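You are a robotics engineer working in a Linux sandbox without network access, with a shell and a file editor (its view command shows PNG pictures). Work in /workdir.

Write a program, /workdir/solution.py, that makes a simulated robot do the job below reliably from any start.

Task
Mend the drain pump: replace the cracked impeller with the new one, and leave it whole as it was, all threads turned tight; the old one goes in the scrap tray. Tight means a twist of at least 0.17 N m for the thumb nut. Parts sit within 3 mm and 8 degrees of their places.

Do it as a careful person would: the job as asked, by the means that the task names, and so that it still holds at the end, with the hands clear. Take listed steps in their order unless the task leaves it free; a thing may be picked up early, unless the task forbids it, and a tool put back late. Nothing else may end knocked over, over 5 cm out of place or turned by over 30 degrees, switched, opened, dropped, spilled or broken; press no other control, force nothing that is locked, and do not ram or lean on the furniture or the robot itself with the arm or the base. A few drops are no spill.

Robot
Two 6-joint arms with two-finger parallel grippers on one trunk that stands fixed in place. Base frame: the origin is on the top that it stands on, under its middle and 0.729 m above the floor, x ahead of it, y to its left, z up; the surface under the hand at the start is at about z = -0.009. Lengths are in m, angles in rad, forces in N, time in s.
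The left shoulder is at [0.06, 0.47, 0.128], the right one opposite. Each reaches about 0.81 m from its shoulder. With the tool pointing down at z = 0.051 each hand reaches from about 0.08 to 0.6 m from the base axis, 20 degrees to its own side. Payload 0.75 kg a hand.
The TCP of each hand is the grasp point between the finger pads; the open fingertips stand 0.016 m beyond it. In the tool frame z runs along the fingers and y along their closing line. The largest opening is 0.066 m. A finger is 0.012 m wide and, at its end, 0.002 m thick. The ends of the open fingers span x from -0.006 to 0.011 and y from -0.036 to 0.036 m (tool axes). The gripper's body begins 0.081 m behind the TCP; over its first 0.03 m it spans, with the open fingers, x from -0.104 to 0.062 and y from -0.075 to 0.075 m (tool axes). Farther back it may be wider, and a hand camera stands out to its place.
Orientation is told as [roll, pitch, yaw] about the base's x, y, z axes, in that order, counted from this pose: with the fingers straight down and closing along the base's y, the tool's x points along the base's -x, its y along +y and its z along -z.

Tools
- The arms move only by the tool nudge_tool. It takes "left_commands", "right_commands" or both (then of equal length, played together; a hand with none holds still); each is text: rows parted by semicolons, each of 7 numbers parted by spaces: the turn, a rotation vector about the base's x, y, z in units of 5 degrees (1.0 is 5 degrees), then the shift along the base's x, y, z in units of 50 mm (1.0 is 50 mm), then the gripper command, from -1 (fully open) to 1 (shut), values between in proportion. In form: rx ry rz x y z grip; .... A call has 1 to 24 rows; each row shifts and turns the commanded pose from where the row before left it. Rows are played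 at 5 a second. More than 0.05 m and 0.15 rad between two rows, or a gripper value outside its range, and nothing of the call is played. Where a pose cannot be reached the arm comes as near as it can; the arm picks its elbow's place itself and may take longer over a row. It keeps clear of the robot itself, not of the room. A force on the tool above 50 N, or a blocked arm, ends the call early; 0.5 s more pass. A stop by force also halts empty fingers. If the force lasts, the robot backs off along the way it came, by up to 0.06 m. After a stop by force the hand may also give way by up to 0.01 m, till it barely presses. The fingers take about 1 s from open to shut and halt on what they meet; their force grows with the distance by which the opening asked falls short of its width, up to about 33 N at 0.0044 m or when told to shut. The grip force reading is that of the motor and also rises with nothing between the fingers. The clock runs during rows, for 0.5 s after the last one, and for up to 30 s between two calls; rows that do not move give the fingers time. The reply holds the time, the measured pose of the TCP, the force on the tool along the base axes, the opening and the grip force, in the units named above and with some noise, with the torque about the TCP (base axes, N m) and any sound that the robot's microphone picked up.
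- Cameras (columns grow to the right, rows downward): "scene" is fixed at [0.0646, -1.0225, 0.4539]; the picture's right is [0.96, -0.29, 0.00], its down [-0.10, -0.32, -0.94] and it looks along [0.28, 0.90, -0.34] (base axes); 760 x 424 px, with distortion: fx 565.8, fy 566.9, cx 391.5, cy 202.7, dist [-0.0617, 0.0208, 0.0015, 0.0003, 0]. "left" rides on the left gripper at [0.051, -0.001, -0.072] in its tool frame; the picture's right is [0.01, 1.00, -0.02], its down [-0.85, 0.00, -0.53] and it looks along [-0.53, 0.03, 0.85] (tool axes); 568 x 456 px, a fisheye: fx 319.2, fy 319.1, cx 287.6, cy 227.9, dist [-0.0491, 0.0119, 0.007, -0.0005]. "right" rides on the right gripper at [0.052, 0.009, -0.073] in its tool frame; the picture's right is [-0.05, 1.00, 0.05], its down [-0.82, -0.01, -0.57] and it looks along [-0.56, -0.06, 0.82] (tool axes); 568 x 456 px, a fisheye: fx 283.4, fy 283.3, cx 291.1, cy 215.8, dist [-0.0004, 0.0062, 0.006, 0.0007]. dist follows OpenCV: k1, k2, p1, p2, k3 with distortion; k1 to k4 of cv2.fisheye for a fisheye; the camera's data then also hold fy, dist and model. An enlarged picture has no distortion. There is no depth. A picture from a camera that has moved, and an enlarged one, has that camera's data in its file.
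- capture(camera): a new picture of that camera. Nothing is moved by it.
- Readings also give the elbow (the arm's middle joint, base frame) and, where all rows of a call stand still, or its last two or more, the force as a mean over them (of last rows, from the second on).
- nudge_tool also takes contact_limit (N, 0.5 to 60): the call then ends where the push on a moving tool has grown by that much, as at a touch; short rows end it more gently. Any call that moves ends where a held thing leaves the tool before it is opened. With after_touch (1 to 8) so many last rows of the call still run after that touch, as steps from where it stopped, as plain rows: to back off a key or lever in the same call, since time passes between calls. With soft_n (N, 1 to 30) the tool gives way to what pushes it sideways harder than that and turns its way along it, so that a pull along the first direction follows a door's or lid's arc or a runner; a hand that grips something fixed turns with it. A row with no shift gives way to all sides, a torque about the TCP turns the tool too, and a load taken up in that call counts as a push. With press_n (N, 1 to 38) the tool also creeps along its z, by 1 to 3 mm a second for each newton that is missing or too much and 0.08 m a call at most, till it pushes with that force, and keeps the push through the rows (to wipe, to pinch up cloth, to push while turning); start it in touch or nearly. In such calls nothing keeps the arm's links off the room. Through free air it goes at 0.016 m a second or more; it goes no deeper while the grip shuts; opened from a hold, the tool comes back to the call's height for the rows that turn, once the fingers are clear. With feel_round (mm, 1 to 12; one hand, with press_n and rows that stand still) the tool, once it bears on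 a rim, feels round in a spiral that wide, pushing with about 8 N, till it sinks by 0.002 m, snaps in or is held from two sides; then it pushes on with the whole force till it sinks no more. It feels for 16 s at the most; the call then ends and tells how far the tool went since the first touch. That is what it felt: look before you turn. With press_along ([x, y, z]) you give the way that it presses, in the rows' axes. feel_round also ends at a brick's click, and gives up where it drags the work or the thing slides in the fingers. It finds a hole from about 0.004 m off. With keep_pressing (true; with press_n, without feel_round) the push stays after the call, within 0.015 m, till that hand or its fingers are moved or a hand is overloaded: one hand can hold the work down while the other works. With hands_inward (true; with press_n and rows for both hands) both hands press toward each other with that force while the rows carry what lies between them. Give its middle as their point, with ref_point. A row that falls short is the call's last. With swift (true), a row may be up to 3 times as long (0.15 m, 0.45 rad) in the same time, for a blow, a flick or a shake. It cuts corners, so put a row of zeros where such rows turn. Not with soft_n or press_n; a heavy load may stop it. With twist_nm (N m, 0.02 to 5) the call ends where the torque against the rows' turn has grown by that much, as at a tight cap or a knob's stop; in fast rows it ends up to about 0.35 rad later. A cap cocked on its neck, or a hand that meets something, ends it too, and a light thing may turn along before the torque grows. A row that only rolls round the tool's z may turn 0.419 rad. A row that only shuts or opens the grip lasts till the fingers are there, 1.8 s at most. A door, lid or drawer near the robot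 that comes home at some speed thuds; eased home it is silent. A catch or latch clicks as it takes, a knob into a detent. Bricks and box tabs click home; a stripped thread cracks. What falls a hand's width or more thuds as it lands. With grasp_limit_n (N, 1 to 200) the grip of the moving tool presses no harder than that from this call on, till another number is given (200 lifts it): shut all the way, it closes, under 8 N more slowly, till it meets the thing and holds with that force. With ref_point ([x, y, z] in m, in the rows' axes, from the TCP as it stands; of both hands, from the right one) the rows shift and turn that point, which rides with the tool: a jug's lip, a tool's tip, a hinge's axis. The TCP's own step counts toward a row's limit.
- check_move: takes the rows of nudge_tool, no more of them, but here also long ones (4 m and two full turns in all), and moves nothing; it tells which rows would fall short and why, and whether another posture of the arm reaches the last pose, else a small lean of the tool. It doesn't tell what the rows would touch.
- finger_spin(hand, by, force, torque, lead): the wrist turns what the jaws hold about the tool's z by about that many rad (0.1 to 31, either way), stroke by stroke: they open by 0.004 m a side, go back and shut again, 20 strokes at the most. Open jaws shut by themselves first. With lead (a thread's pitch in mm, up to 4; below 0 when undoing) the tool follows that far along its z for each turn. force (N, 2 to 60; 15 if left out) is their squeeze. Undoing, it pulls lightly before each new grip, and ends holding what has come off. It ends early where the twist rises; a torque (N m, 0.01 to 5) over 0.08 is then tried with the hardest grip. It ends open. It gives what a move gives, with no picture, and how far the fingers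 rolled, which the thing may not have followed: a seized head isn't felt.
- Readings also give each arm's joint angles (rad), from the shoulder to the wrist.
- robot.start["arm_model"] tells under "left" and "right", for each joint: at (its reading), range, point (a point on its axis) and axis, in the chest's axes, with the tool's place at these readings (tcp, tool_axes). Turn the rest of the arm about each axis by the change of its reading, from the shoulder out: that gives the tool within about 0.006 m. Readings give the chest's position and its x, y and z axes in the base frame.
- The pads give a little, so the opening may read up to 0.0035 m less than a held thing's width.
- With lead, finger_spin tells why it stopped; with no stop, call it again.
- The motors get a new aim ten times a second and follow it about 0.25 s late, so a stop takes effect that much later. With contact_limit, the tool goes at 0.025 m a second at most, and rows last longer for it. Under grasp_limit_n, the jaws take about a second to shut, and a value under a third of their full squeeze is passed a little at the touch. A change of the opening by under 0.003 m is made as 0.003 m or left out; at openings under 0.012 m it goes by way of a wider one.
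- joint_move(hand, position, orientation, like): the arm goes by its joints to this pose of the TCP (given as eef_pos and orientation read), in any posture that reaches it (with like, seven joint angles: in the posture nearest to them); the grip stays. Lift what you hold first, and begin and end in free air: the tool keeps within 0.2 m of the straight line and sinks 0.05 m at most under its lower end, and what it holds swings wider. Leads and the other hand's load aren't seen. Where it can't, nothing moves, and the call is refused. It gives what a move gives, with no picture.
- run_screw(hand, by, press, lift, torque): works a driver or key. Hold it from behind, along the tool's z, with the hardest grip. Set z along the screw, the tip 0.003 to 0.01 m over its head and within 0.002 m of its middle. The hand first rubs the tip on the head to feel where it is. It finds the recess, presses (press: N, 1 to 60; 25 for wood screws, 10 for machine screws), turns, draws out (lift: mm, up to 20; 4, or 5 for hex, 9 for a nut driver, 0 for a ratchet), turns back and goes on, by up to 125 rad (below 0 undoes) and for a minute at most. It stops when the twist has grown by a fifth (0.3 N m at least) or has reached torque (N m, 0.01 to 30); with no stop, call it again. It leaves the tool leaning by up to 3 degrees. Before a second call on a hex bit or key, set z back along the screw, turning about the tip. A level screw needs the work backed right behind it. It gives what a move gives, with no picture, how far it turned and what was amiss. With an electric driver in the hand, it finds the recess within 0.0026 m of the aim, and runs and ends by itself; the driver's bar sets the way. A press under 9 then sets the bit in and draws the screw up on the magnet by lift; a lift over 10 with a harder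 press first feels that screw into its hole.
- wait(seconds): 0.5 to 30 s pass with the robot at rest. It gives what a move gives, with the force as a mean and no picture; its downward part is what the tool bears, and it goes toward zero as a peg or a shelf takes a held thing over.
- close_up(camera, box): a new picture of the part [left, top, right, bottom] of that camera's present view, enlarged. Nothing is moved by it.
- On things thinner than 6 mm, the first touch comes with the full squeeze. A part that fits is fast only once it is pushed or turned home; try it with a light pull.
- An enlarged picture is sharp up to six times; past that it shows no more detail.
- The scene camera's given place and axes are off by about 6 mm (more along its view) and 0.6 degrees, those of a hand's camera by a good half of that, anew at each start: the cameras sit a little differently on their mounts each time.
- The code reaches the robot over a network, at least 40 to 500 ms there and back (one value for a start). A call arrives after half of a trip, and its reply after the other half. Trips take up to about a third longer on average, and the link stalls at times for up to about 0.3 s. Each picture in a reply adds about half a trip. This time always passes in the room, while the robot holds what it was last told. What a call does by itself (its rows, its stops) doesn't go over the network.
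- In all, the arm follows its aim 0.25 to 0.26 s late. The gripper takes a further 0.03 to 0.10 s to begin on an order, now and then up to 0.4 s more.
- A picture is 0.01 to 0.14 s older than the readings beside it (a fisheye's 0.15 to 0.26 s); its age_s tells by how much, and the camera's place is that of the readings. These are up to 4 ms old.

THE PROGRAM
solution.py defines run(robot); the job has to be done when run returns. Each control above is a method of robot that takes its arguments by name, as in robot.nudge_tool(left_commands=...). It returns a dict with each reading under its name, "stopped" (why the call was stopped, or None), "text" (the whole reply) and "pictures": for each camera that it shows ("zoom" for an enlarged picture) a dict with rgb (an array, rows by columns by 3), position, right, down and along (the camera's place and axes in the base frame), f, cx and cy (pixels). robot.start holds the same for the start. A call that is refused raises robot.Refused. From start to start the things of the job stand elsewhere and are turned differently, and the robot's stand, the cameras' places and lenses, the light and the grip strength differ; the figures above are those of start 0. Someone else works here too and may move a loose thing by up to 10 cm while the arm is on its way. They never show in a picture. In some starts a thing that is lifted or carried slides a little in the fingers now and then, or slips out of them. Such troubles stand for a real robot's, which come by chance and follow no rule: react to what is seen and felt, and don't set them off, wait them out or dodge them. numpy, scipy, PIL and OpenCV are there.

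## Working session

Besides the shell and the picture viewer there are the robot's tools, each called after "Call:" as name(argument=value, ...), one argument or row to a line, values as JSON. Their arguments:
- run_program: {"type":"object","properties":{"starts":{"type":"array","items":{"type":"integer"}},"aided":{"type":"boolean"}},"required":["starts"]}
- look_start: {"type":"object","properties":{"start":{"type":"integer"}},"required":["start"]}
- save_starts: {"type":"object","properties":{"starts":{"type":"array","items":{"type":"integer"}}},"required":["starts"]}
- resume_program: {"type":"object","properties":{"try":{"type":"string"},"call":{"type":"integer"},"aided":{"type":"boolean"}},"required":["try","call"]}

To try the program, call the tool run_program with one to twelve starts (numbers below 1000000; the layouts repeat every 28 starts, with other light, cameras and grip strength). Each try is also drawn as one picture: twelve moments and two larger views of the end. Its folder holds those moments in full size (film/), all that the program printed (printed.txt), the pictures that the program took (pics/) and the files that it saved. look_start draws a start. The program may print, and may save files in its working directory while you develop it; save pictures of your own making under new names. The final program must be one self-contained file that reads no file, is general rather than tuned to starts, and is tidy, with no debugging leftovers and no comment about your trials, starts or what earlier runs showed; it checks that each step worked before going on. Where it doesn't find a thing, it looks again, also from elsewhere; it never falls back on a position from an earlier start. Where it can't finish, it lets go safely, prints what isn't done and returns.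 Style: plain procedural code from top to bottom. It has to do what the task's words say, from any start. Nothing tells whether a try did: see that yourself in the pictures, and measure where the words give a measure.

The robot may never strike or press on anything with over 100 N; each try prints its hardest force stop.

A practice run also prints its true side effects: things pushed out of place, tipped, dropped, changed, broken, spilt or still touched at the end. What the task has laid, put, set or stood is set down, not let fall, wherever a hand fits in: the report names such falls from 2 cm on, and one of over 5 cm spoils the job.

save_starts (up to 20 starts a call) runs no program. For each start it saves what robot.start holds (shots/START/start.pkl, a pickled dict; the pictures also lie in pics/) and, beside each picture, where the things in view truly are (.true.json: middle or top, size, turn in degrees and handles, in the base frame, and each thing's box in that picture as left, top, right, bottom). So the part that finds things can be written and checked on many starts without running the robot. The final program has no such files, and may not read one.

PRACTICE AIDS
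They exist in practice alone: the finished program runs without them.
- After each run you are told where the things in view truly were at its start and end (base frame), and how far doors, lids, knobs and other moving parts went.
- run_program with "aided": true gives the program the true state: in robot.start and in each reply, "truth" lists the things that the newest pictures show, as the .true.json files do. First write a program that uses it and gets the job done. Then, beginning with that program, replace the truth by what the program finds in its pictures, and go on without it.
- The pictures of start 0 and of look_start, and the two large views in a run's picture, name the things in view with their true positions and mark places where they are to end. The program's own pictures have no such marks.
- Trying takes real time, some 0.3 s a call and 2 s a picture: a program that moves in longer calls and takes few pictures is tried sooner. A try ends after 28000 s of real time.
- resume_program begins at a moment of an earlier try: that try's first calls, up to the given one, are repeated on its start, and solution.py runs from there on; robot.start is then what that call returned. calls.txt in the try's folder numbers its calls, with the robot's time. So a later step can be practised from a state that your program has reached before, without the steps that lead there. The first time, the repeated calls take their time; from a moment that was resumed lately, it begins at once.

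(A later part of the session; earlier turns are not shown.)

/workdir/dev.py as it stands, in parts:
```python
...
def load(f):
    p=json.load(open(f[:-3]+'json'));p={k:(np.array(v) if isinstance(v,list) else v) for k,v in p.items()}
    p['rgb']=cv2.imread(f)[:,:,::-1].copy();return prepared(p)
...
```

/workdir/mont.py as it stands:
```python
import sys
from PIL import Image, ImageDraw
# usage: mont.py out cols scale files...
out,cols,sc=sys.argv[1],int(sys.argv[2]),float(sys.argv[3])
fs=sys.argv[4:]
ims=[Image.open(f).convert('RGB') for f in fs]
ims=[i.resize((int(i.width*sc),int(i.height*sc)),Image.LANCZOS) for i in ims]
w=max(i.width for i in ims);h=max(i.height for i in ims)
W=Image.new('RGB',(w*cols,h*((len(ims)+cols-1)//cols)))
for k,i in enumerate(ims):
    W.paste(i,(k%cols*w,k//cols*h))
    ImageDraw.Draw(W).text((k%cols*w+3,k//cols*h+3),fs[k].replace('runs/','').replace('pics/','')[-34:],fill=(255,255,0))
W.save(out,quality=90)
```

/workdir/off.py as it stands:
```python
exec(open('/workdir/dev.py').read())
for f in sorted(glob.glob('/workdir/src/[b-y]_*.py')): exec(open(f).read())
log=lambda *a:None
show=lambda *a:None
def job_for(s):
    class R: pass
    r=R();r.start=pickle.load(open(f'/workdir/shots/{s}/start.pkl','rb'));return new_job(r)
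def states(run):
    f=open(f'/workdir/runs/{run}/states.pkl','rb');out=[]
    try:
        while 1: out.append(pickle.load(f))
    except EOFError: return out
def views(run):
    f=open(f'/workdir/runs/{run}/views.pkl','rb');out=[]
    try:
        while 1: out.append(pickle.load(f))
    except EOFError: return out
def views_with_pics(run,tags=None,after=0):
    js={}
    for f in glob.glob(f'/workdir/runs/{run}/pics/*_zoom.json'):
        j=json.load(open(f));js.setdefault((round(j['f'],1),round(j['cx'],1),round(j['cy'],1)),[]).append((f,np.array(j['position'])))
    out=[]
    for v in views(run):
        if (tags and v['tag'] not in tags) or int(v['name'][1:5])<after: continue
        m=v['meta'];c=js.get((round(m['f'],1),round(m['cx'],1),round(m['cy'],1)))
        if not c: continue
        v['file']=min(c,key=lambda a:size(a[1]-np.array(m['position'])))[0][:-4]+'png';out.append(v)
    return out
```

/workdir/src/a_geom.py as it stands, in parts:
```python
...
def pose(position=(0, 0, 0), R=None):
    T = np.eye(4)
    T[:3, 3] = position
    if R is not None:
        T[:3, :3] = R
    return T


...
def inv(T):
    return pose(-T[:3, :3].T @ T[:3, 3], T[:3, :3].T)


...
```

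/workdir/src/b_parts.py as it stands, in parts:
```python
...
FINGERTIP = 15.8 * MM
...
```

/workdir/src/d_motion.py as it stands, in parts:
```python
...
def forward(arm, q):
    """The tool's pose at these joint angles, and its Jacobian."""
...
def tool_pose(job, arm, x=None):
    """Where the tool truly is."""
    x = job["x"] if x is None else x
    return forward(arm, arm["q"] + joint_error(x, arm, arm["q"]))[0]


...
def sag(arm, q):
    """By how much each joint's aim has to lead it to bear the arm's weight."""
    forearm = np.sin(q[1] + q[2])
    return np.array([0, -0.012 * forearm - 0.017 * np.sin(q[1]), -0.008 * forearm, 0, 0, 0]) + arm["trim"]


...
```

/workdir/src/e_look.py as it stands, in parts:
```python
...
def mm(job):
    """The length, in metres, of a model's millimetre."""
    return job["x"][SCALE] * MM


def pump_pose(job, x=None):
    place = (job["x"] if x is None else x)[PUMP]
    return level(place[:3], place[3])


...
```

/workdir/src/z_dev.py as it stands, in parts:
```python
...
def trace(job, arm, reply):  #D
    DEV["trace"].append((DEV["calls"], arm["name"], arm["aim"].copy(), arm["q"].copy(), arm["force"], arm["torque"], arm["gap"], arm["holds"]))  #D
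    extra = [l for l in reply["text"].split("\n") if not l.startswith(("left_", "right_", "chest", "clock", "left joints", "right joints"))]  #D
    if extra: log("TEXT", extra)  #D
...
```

```bash
cd /workdir && grep -hE "TEXT|STOPPED" runs/01[3-6]*/log.txt | cut -c1-330 | sort | uniq | head -30; grep -h "shut\|break\|push\|rolled\|back\|ease\|pull\|down\|NUT" runs/014_start8/log.txt | cut -c1-170 | head -48
```

```text
[11] TEXT ['right hand out of reach, approached as far as the arm can: row 12 (row 12: the arm would meet the other arm; short by 0.002 m and 0.07 rad)', 'stops so far: 1, the hardest at 53 N']
[13] TEXT ['stops so far: 1, the hardest at 53 N']
[1] STOPPED stopped in row 7 (left hand): the force on the tool passed its limit at 53 N (the readings are from after the stop); the commanded pose is now the measured one
[1] TEXT ['stops so far: 1, the hardest at 53 N', 'stopped in row 7 (left hand): the force on the tool passed its limit at 53 N (the readings are from after the stop); the commanded pose is now the measured one']
[34] STOPPED stopped in row 2 (left hand): the force on the tool passed its limit at 54 N (the readings are from after the stop); the commanded pose is now the measured one
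[34] TEXT ['stops so far: 1, the hardest at 54 N', 'stopped in row 2 (left hand): the force on the tool passed its limit at 54 N (the readings are from after the stop); the commanded pose is now the measured one']
[35] TEXT ['stops so far: 1, the hardest at 54 N']
[36] TEXT ['stops so far: 1, the hardest at 54 N']
[37] TEXT ['stops so far: 1, the hardest at 54 N']
[38] TEXT ['stops so far: 1, the hardest at 54 N']
[39] TEXT ['stops so far: 1, the hardest at 54 N']
[3] TEXT ['stops so far: 1, the hardest at 53 N']
[40] TEXT ['stops so far: 1, the hardest at 54 N']
[41] TEXT ['stops so far: 1, the hardest at 54 N']
[42] TEXT ['stops so far: 1, the hardest at 54 N']
[43] TEXT ['stops so far: 1, the hardest at 54 N']
[44] TEXT ['stops so far: 1, the hardest at 54 N']
[45] TEXT ['stops so far: 1, the hardest at 54 N']
[46] TEXT ['stops so far: 1, the hardest at 54 N']
[47] TEXT ['stops so far: 1, the hardest at 54 N']
[48] TEXT ['stops so far: 1, the hardest at 54 N']
[49] TEXT ['stops so far: 1, the hardest at 54 N']
[50] TEXT ['stops so far: 1, the hardest at 54 N']
[51] TEXT ['stops so far: 1, the hardest at 54 N']
[52] TEXT ['stops so far: 1, the hardest at 54 N']
[53] TEXT ['stops so far: 1, the hardest at 54 N']
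[54] TEXT ['stops so far: 1, the hardest at 54 N']
[55] TEXT ['stops so far: 1, the hardest at 54 N']
[56] TEXT ['stops so far: 1, the hardest at 54 N']
[57] TEXT ['stops so far: 1, the hardest at 54 N']
[27]    NUT [-0.17  0.63  1.51]
[30]   * back left tip [ -1.5  52.8 121.9] lean [-0.9  0.9] F [-0.5 -0.2 -1. ] M [-0.05  0.01  0.05] gap 0.035 lead [ 1. -7.  2. -7. -1. -7.]
[34]   * shut left tip [ -0.9  52.9 120.2] lean [ 0.1 -0.4] F [ 3.8 -7.   1. ] M [ 0.18 -0.06 -0.06] gap 0.0221 lead [ 7. -9.  5. -3.  7.  9.]
[35]   * push left tip [ -1.   52.7 120.2] lean [ 0.2 -0.5] F [-0.2 -0.3 12. ] M [ 0.03 -0.16  0.03] gap 0.0221 lead [-1. 25. 17. -3.  2. -0.]
[36]   * break left tip [ -1.   52.6 120.2] lean [ 0.2 -0.4] F [ 1.3 -1.  13.9] M [ 0.17 -0.15 -0.14] gap 0.0221 lead [-1. 24. 18. -2.  1. 12.]
[37]   * break left tip [ -1.   52.6 120.1] lean [ 0.2 -0.5] F [ 1.4 -0.7 13.8] M [ 0.14 -0.11 -0.11] gap 0.0221 lead [-1. 25. 17. -2.  2. 15.]
[38]   * break left tip [ -1.1  52.6 120. ] lean [ 0.1 -0.5] F [-1.2 -0.2 10. ] M [ 0.11 -0.13 -0.1 ] gap 0.0221 lead [-0. 25. 17. -3.  2. 10.]
[39]   * break left tip [ -1.2  52.5 120.1] lean [ 0.2 -0.6] F [-2.3  1.6  9.7] M [ 0.08 -0.14 -0.06] gap 0.0221 lead [-1. 26. 15. -1.  4. 10.]
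[40]   * break left tip [ -1.3  52.3 120.1] lean [ 0.  -0.6] F [-0.5 -0.7  9.8] M [ 0.19 -0.13 -0.08] gap 0.0221 lead [ 0. 25. 17. -2.  1. 14.]
[41]   * ease left tip [ -1.2  52.4 119.9] lean [ 0.  -0.6] F [-0.2  1.   1.6] M [ 0.17 -0.04  0.02] gap 0.0221 lead [ 0. -5. -1.  0.  1.  0.]
[42]   * rolled left tip [ -0.1  53.1 120.6] lean [ 0.4 -0.5] F [ 1.2 -2.4  0.3] M [ 0.06 -0.13 -0.11] gap 0.0218 lead [ 0. -6. -0. -4.  0. 13.]
[44]   * back left tip [ -1.4  50.5 121.2] lean [-0.  -1.2] F [ 2.4 -4.8  0.3] M [0.02 0.05 0.03] gap 0.0358 lead [ 0. -5.  1. -4.  7. -5.]
[48]   * shut left tip [ -0.8  52.8 119.1] lean [ 0.  -0.2] F [-0.3  0.8  1.4] M [-0.05  0.1  -0.02] gap 0.0207 lead [ 0.  9.  4. -8.  3. 13.]
[49]   * rolled left tip [  0.1  53.3 119.5] lean [ 0.6 -0.1] F [-1.   0.8  5.5] M [ 0.08 -0.12 -0.09] gap 0.0207 lead [-2.  8.  3. -4.  4. 13.]
[51]   * back left tip [ -1.2  51.9 120.1] lean [ 0.1 -0.5] F [ 1.2 -2.7  0. ] M [ 0.03 -0.02  0.06] gap 0.0358 lead [ 1. -5.  1. -4.  3.  2.]
[54]   * shut left tip [ -2.3  55.3 119.7] lean [0.  0.3] F [-2.5  4.4 -1. ] M [-0.11  0.11  0.01] gap 0.0218 lead [-0. 11. -2. -4.  5.  5.]
[55]   * rolled left tip [ -0.5  56.9 120.2] lean [0.  0.8] F [ 0.5 -0.8  6.6] M [ 0.13  0.06 -0.05] gap 0.021 lead [ 3.  6.  3. -8. -5. 13.]
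[57]   * back left tip [ -1.6  54.4 120.1] lean [-0.3  0.1] F [ 2.1 -5.1  1.4] M [ 0.07 -0.05  0.06] gap 0.035 lead [ 0. -5. -0. -3.  9.  0.]
[58]   * shut left tip [ -1.5  55.3 120.3] lean [-0.2  0.1] F [ 3.2 -6.1  3. ] M [ 0.15 -0.01  0.06] gap 0.0221 lead [ 0. -2. -5. -2. 11.  1.]
[59]   * rolled left tip [ -0.7  56.4 121.1] lean [-0.1  0.5] F [ 1.5 -0.6  0.6] M [ 0.   -0.16 -0.05] gap 0.0218 lead [ 1. -5. -1. -3.  3. 12.]
[61]   * back left tip [ -2.8  54.3 121.3] lean [-0.5 -0.2] F [ 1.8 -5.4  0.5] M [ 0.02 -0.03  0.07] gap 0.035 lead [-0. -4. -2. -5.  8. -2.]
[64]   * shut left tip [ -0.8  53.3 121.4] lean [-0.3  0.2] F [ 2.6 -5.1  2.3] M [ 0.12 -0.02  0.02] gap 0.0224 lead [ 0. -3. -3. -6. 10.  1.]
[65]   * rolled left tip [  0.   53.5 121.9] lean [0.1 0.4] F [ 0.2 -3.8 -0.4] M [-0.01 -0.23 -0.09] gap 0.0224 lead [-1. -5. -1. -5.  8. 15.]
[67]   * back left tip [ -1.3  50.3 121.8] lean [-0.4 -0.4] F [ 3.  -5.8  0.9] M [0.04 0.07 0.04] gap 0.0353 lead [ 1. -7.  1. -6. 10. -4.]
[70]   * shut left tip [ -1.   53.  121.6] lean [-0.3  0.2] F [ 1.3 -3.5  0.4] M [ 0.1  -0.01  0.02] gap 0.0221 lead [ 1. -6. -0. -3.  4.  1.]
[71]   * rolled left tip [  0.3  53.6 122.6] lean [0.1 0.2] F [ 0.8 -1.8 -0.2] M [ 0.13 -0.19 -0.06] gap 0.0221 lead [ 1. -5. -1. -3.  4. 19.]
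[73]   * back left tip [ -1.   51.7 122.3] lean [-0.4 -0.3] F [ 0.3 -2.7 -0.9] M [ 0.01 -0.08  0.06] gap 0.035 lead [ 1. -5. -1. -5.  8.  0.]
[77]   * shut left tip [ -1.1  53.7 122.3] lean [0.2 0.4] F [ 2.  -2.6  0.2] M [-0.01  0.03  0.04] gap 0.021 lead [ 8. -6. -0. -2.  6.  3.]
[78]   * rolled left tip [ -0.2  55.2 123. ] lean [0.5 0.6] F [ 1.7 -3.7  1.2] M [ 0.13  0.01 -0.07] gap 0.021 lead [ 9. -3. -3. -3.  3. 11.]
[80]   * back left tip [ -2.   53.4 121.9] lean [-0.   0.2] F [ 0.6 -1.7 -1. ] M [-0.07 -0.03  0.06] gap 0.035 lead [-0. -7. -2. -4.  7.  1.]
[81]   * shut left tip [  0.1  52.8 121.9] lean [-0.  -0.1] F [ 2.4 -6.6  0.6] M [ 0.04 -0.03  0.06] gap 0.0213 lead [ 4. -7. -1. -6. 12.  1.]
[82]   * rolled left tip [ -0.3  53.1 122.3] lean [ 0.3 -0.1] F [-2.1  2.   0. ] M [-0.01  0.08 -0.07] gap 0.021 lead [ 2. -5. -3. -4. -7. 11.]
[84]   * pull left tip [  0.1  52.5 127.3] lean [ 0.4 -0.1] F [ 0.1 -0.8 -2.8] M [-0.03 -0.03  0.  ] gap 0.021 lead [  1. -13.  -3.   1.  -3.   3.]
[86]   * pull left tip [  0.1  52.4 138.8] lean [0.2 0.1] F [-0.2  0.8 -3.6] M [-0.04 -0.03 -0.01] gap 0.021 lead [  2. -13.  -8.  -1.  -0.   0.]
[89]   * down 4.7 left tip [105.9 125.3   7.4] lean [ 0.1 -0.1] F [ 0.1 -0.3  1.7] M [0.07 0.03 0.04] gap 0.021 lead [ 6. 12.  9. -2.  0. -5.]
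[90]   * down -1.0 left tip [104.5 126.1   1.4] lean [-0.1  0. ] F [ 0.  -0.2  1.1] M [0.   0.05 0.02] gap 0.021 lead [ 5. 14.  5. -3.  1. -2.]
[91]   * down -1.3 left tip [104.9 125.4   1.1] lean [-0.   0.1] F [-4.4  4.5  1.2] M [ 0.04  0.05 -0.06] gap 0.021 lead [ 5. 13. -7. -2. -5.  8.]
[99]    NUT [0.97 1.16 0.42]
[102]   * back right tip [  0.5 -53.1 120.6] lean [-0.4 -1.4] F [ 1.6  2.2 -0.1] M [-0.03  0.05  0.01] gap 0.035 lead [ 0. -6. -1.  1.  5.  6.]
[106]   * shut right tip [ -0.3 -54.  118.3] lean [-0.1  0.1] F [0.  1.2 3.4] M [-0.01 -0.07  0.03] gap 0.0218 lead [-6. 11.  4. -2.  7.  1.]
[107]   * push right tip [ -0.3 -54.  118.2] lean [-0.1  0.1] F [ 1.7  2.  11.6] M [-0.07  0.02 -0.02] gap 0.0218 lead [-0. 23. 19. -0.  0.  0.]
[108]   * break right tip [ -0.2 -54.  118.2] lean [-0.1  0.1] F [ 1.2  1.  12.4] M [-0.06  0.01 -0.1 ] gap 0.0218 lead [ 0. 22. 20. -1. -0. -4.]
[109]   * break right tip [ -0.1 -54.  118.2] lean [-0.1  0.1] F [ 0.8  1.3 12. ] M [-0.09  0.07 -0.03] gap 0.0218 lead [ 1. 22. 20. -2. -0.  1.]
[110]   * break right tip [ -0.  -54.  118.2] lean [0.  0.2] F [ 2.1  2.5 12.8] M [-0.09  0.04 -0.07] gap 0.0218 lead [ 0. 24. 18. -1.  3. -7.]
[111]   * break right tip [  0.3 -54.  118.2] lean [0.  0.4] F [ 0.4  0.6 11. ] M [-0.06  0.05 -0.03] gap 0.0218 lead [ 1. 25. 16. -3.  6. -1.]
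[112]   * break right tip [  0.7 -54.1 118.1] lean [0.1 0.4] F [0.6 0.7 9. ] M [-0.07  0.12 -0.06] gap 0.0218 lead [ 2. 26. 15. -4.  6. -8.]
[113]   * ease right tip [  0.7 -54.1 118.1] lean [0.2 0.5] F [2.6 3.3 1. ] M [-0.24  0.07  0.03] gap 0.0218 lead [-1. -4. -2.  1.  3.  0.]
[114]   * rolled right tip [ -1.6 -53.1 118.6] lean [-0.4  0.9] F [ 1.7  1.8 -0.4] M [ 0.06  0.05 -0.07] gap 0.021 lead [ 0. -5. -3. -2.  4. -3.]
```

```bash
cd /workdir && cat > t.py <<'EOF'
exec(open('/workdir/off.py').read())
np.set_printoptions(formatter={'float':lambda x:'%6.1f'%x})
for run in ['014_start27','014_start8','015_start27']:
  for c,t,job in states(run): print(run,c,t,[job['arms'][a]['trim']*1000 for a in('left','right')])
job=states('015_start27')[0][2];arm=job['arms']['right']
tr=pickle.load(open('runs/015_start27/trace.pkl','rb'))
for c,n,aim,q,F,M,gap,h in tr[:4]:
    arm['q']=q;T=inv(pump_pose(job))@tool_pose(job,arm)@pose((0,0,FINGERTIP));print(c,T[:3,3]/mm(job),(sag(arm,q))*1000,(aim-q)*1000,forward(arm,q)[1][2]*1000)
EOF
python3 t.py
```

```text
014_start27 98 left off [array([  -0.5,   -1.8,   -2.2,    0.4,    0.9,    0.1]), array([  -5.3,    0.7,   -2.7,    2.5,    4.0,   -5.0])]
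014_start27 167 right off [array([  -0.5,   -1.8,   -2.2,    0.4,    0.9,    0.1]), array([  -2.8,    1.1,   -4.5,   -1.2,    4.9,   -0.2])]
014_start27 178 grip cover [array([  -0.6,    2.0,   -7.6,    1.4,    4.4,   -0.1]), array([  -2.8,    1.1,   -4.5,   -1.2,    4.9,   -0.2])]
014_start27 203 cover off [array([  -4.7,    0.9,   -6.3,    1.4,    2.9,   -3.4]), array([  -2.8,    1.1,   -4.5,   -1.2,    4.9,   -0.2])]
014_start27 214 grip housing [array([  -0.7,    8.7,  -10.5,    2.3,    6.1,   -1.0]), array([  -2.8,    1.1,   -4.5,   -1.2,    4.9,   -0.2])]
014_start27 242 housing off [array([  -0.1,    3.5,  -10.0,    1.0,    6.1,   -1.4]), array([  -2.8,    1.1,   -4.5,   -1.2,    4.9,   -0.2])]
014_start27 250 open [array([  -0.1,    3.5,  -10.0,    1.0,    6.1,   -1.4]), array([  -3.5,    5.0,   -9.7,    0.8,    7.8,   -0.7])]
014_start8 95 left off [array([   2.6,   -5.2,   -0.6,    3.8,    0.2,    5.4]), array([   1.1,    0.4,   -2.1,    0.6,    1.5,    0.7])]
014_start8 172 right off [array([   2.6,   -5.2,   -0.6,    3.8,    0.2,    5.4]), array([  -0.2,   -5.5,    3.3,   -2.8,   -1.8,    0.7])]
014_start8 187 grip cover [array([   0.8,    0.4,   -3.3,    4.4,   -2.6,    5.3]), array([  -0.2,   -5.5,    3.3,   -2.8,   -1.8,    0.7])]
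014_start8 212 cover off [array([   7.7,    1.0,   -4.7,    0.8,   -0.5,    6.8]), array([  -0.2,   -5.5,    3.3,   -2.8,   -1.8,    0.7])]
014_start8 224 grip housing [array([   3.4,   -5.7,    2.4,    2.2,   -7.7,    4.1]), array([  -0.2,   -5.5,    3.3,   -2.8,   -1.8,    0.7])]
014_start8 252 housing off [array([   7.9,    2.3,  -11.1,    3.0,    4.6,    9.5]), array([  -0.2,   -5.5,    3.3,   -2.8,   -1.8,    0.7])]
014_start8 260 open [array([   7.9,    2.3,  -11.1,    3.0,    4.6,    9.5]), array([  -3.8,   -0.2,   -6.9,    0.7,    4.9,   -3.0])]
015_start27 264 grip old impeller [array([  -0.1,    3.5,  -10.0,    1.0,    6.1,   -1.4]), array([  -3.9,    8.1,   -3.8,   -0.2,    0.7,   -1.1])]
015_start27 285 pulled [array([  -0.1,    3.5,  -10.0,    1.0,    6.1,   -1.4]), array([  -3.9,    8.1,   -3.8,   -0.2,    0.7,   -1.1])]
015_start27 300 above [array([  -0.1,    3.5,  -10.0,    1.0,    6.1,   -1.4]), array([  -2.9,   -6.7,   -8.5,    0.3,    7.4,   -1.7])]
251 [ -56.0 -293.8  265.7] [  -3.9    3.0  -11.7   -0.2    0.7   -1.1] [   0.2   -5.6  -12.1   -0.5    4.5    4.4] [   0.0 -227.8 -291.2  -11.8    2.0    0.0]
252 [   0.1    3.5  124.3] [  -3.9  -12.6  -11.8   -0.2    0.7   -1.1] [   0.7   -9.7   -7.1   -2.4    3.4  -10.2] [   0.0 -505.3 -300.8  -12.4   -0.8    0.0]
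255 [   0.6    3.1   83.2] [  -3.9  -13.1  -11.8   -0.2    0.7   -1.1] [  -0.9   -6.8    0.5   -0.3   -3.7   -4.6] [   0.0 -505.6 -292.6  -12.8    5.0    0.0]
257 [   0.6    3.1   83.1] [  -3.9  -12.9  -11.8   -0.2    0.7   -1.1] [  -1.2  -24.7   -0.0    0.2   -1.6    6.4] [   0.0 -505.5 -294.4  -12.9    2.9    0.0]
```

```bash
cd /workdir && python3 mont.py v/a.jpg 2 1.0 shots/11/pics/000_scene.png shots/14/pics/000_scene.png shots/19/pics/000_scene.png runs/015_start27/film/$(ls runs/015_start27/film | tail -1); ls runs/015_start27/film
```

```text
00_0s.png
01_24s.png
02_50s.png
03_76s.png
04_99s.png
05_130s.png
06_156s.png
07_196s.png
08_248s.png
09_309s.png
10_384s.png
11_462s.png
```

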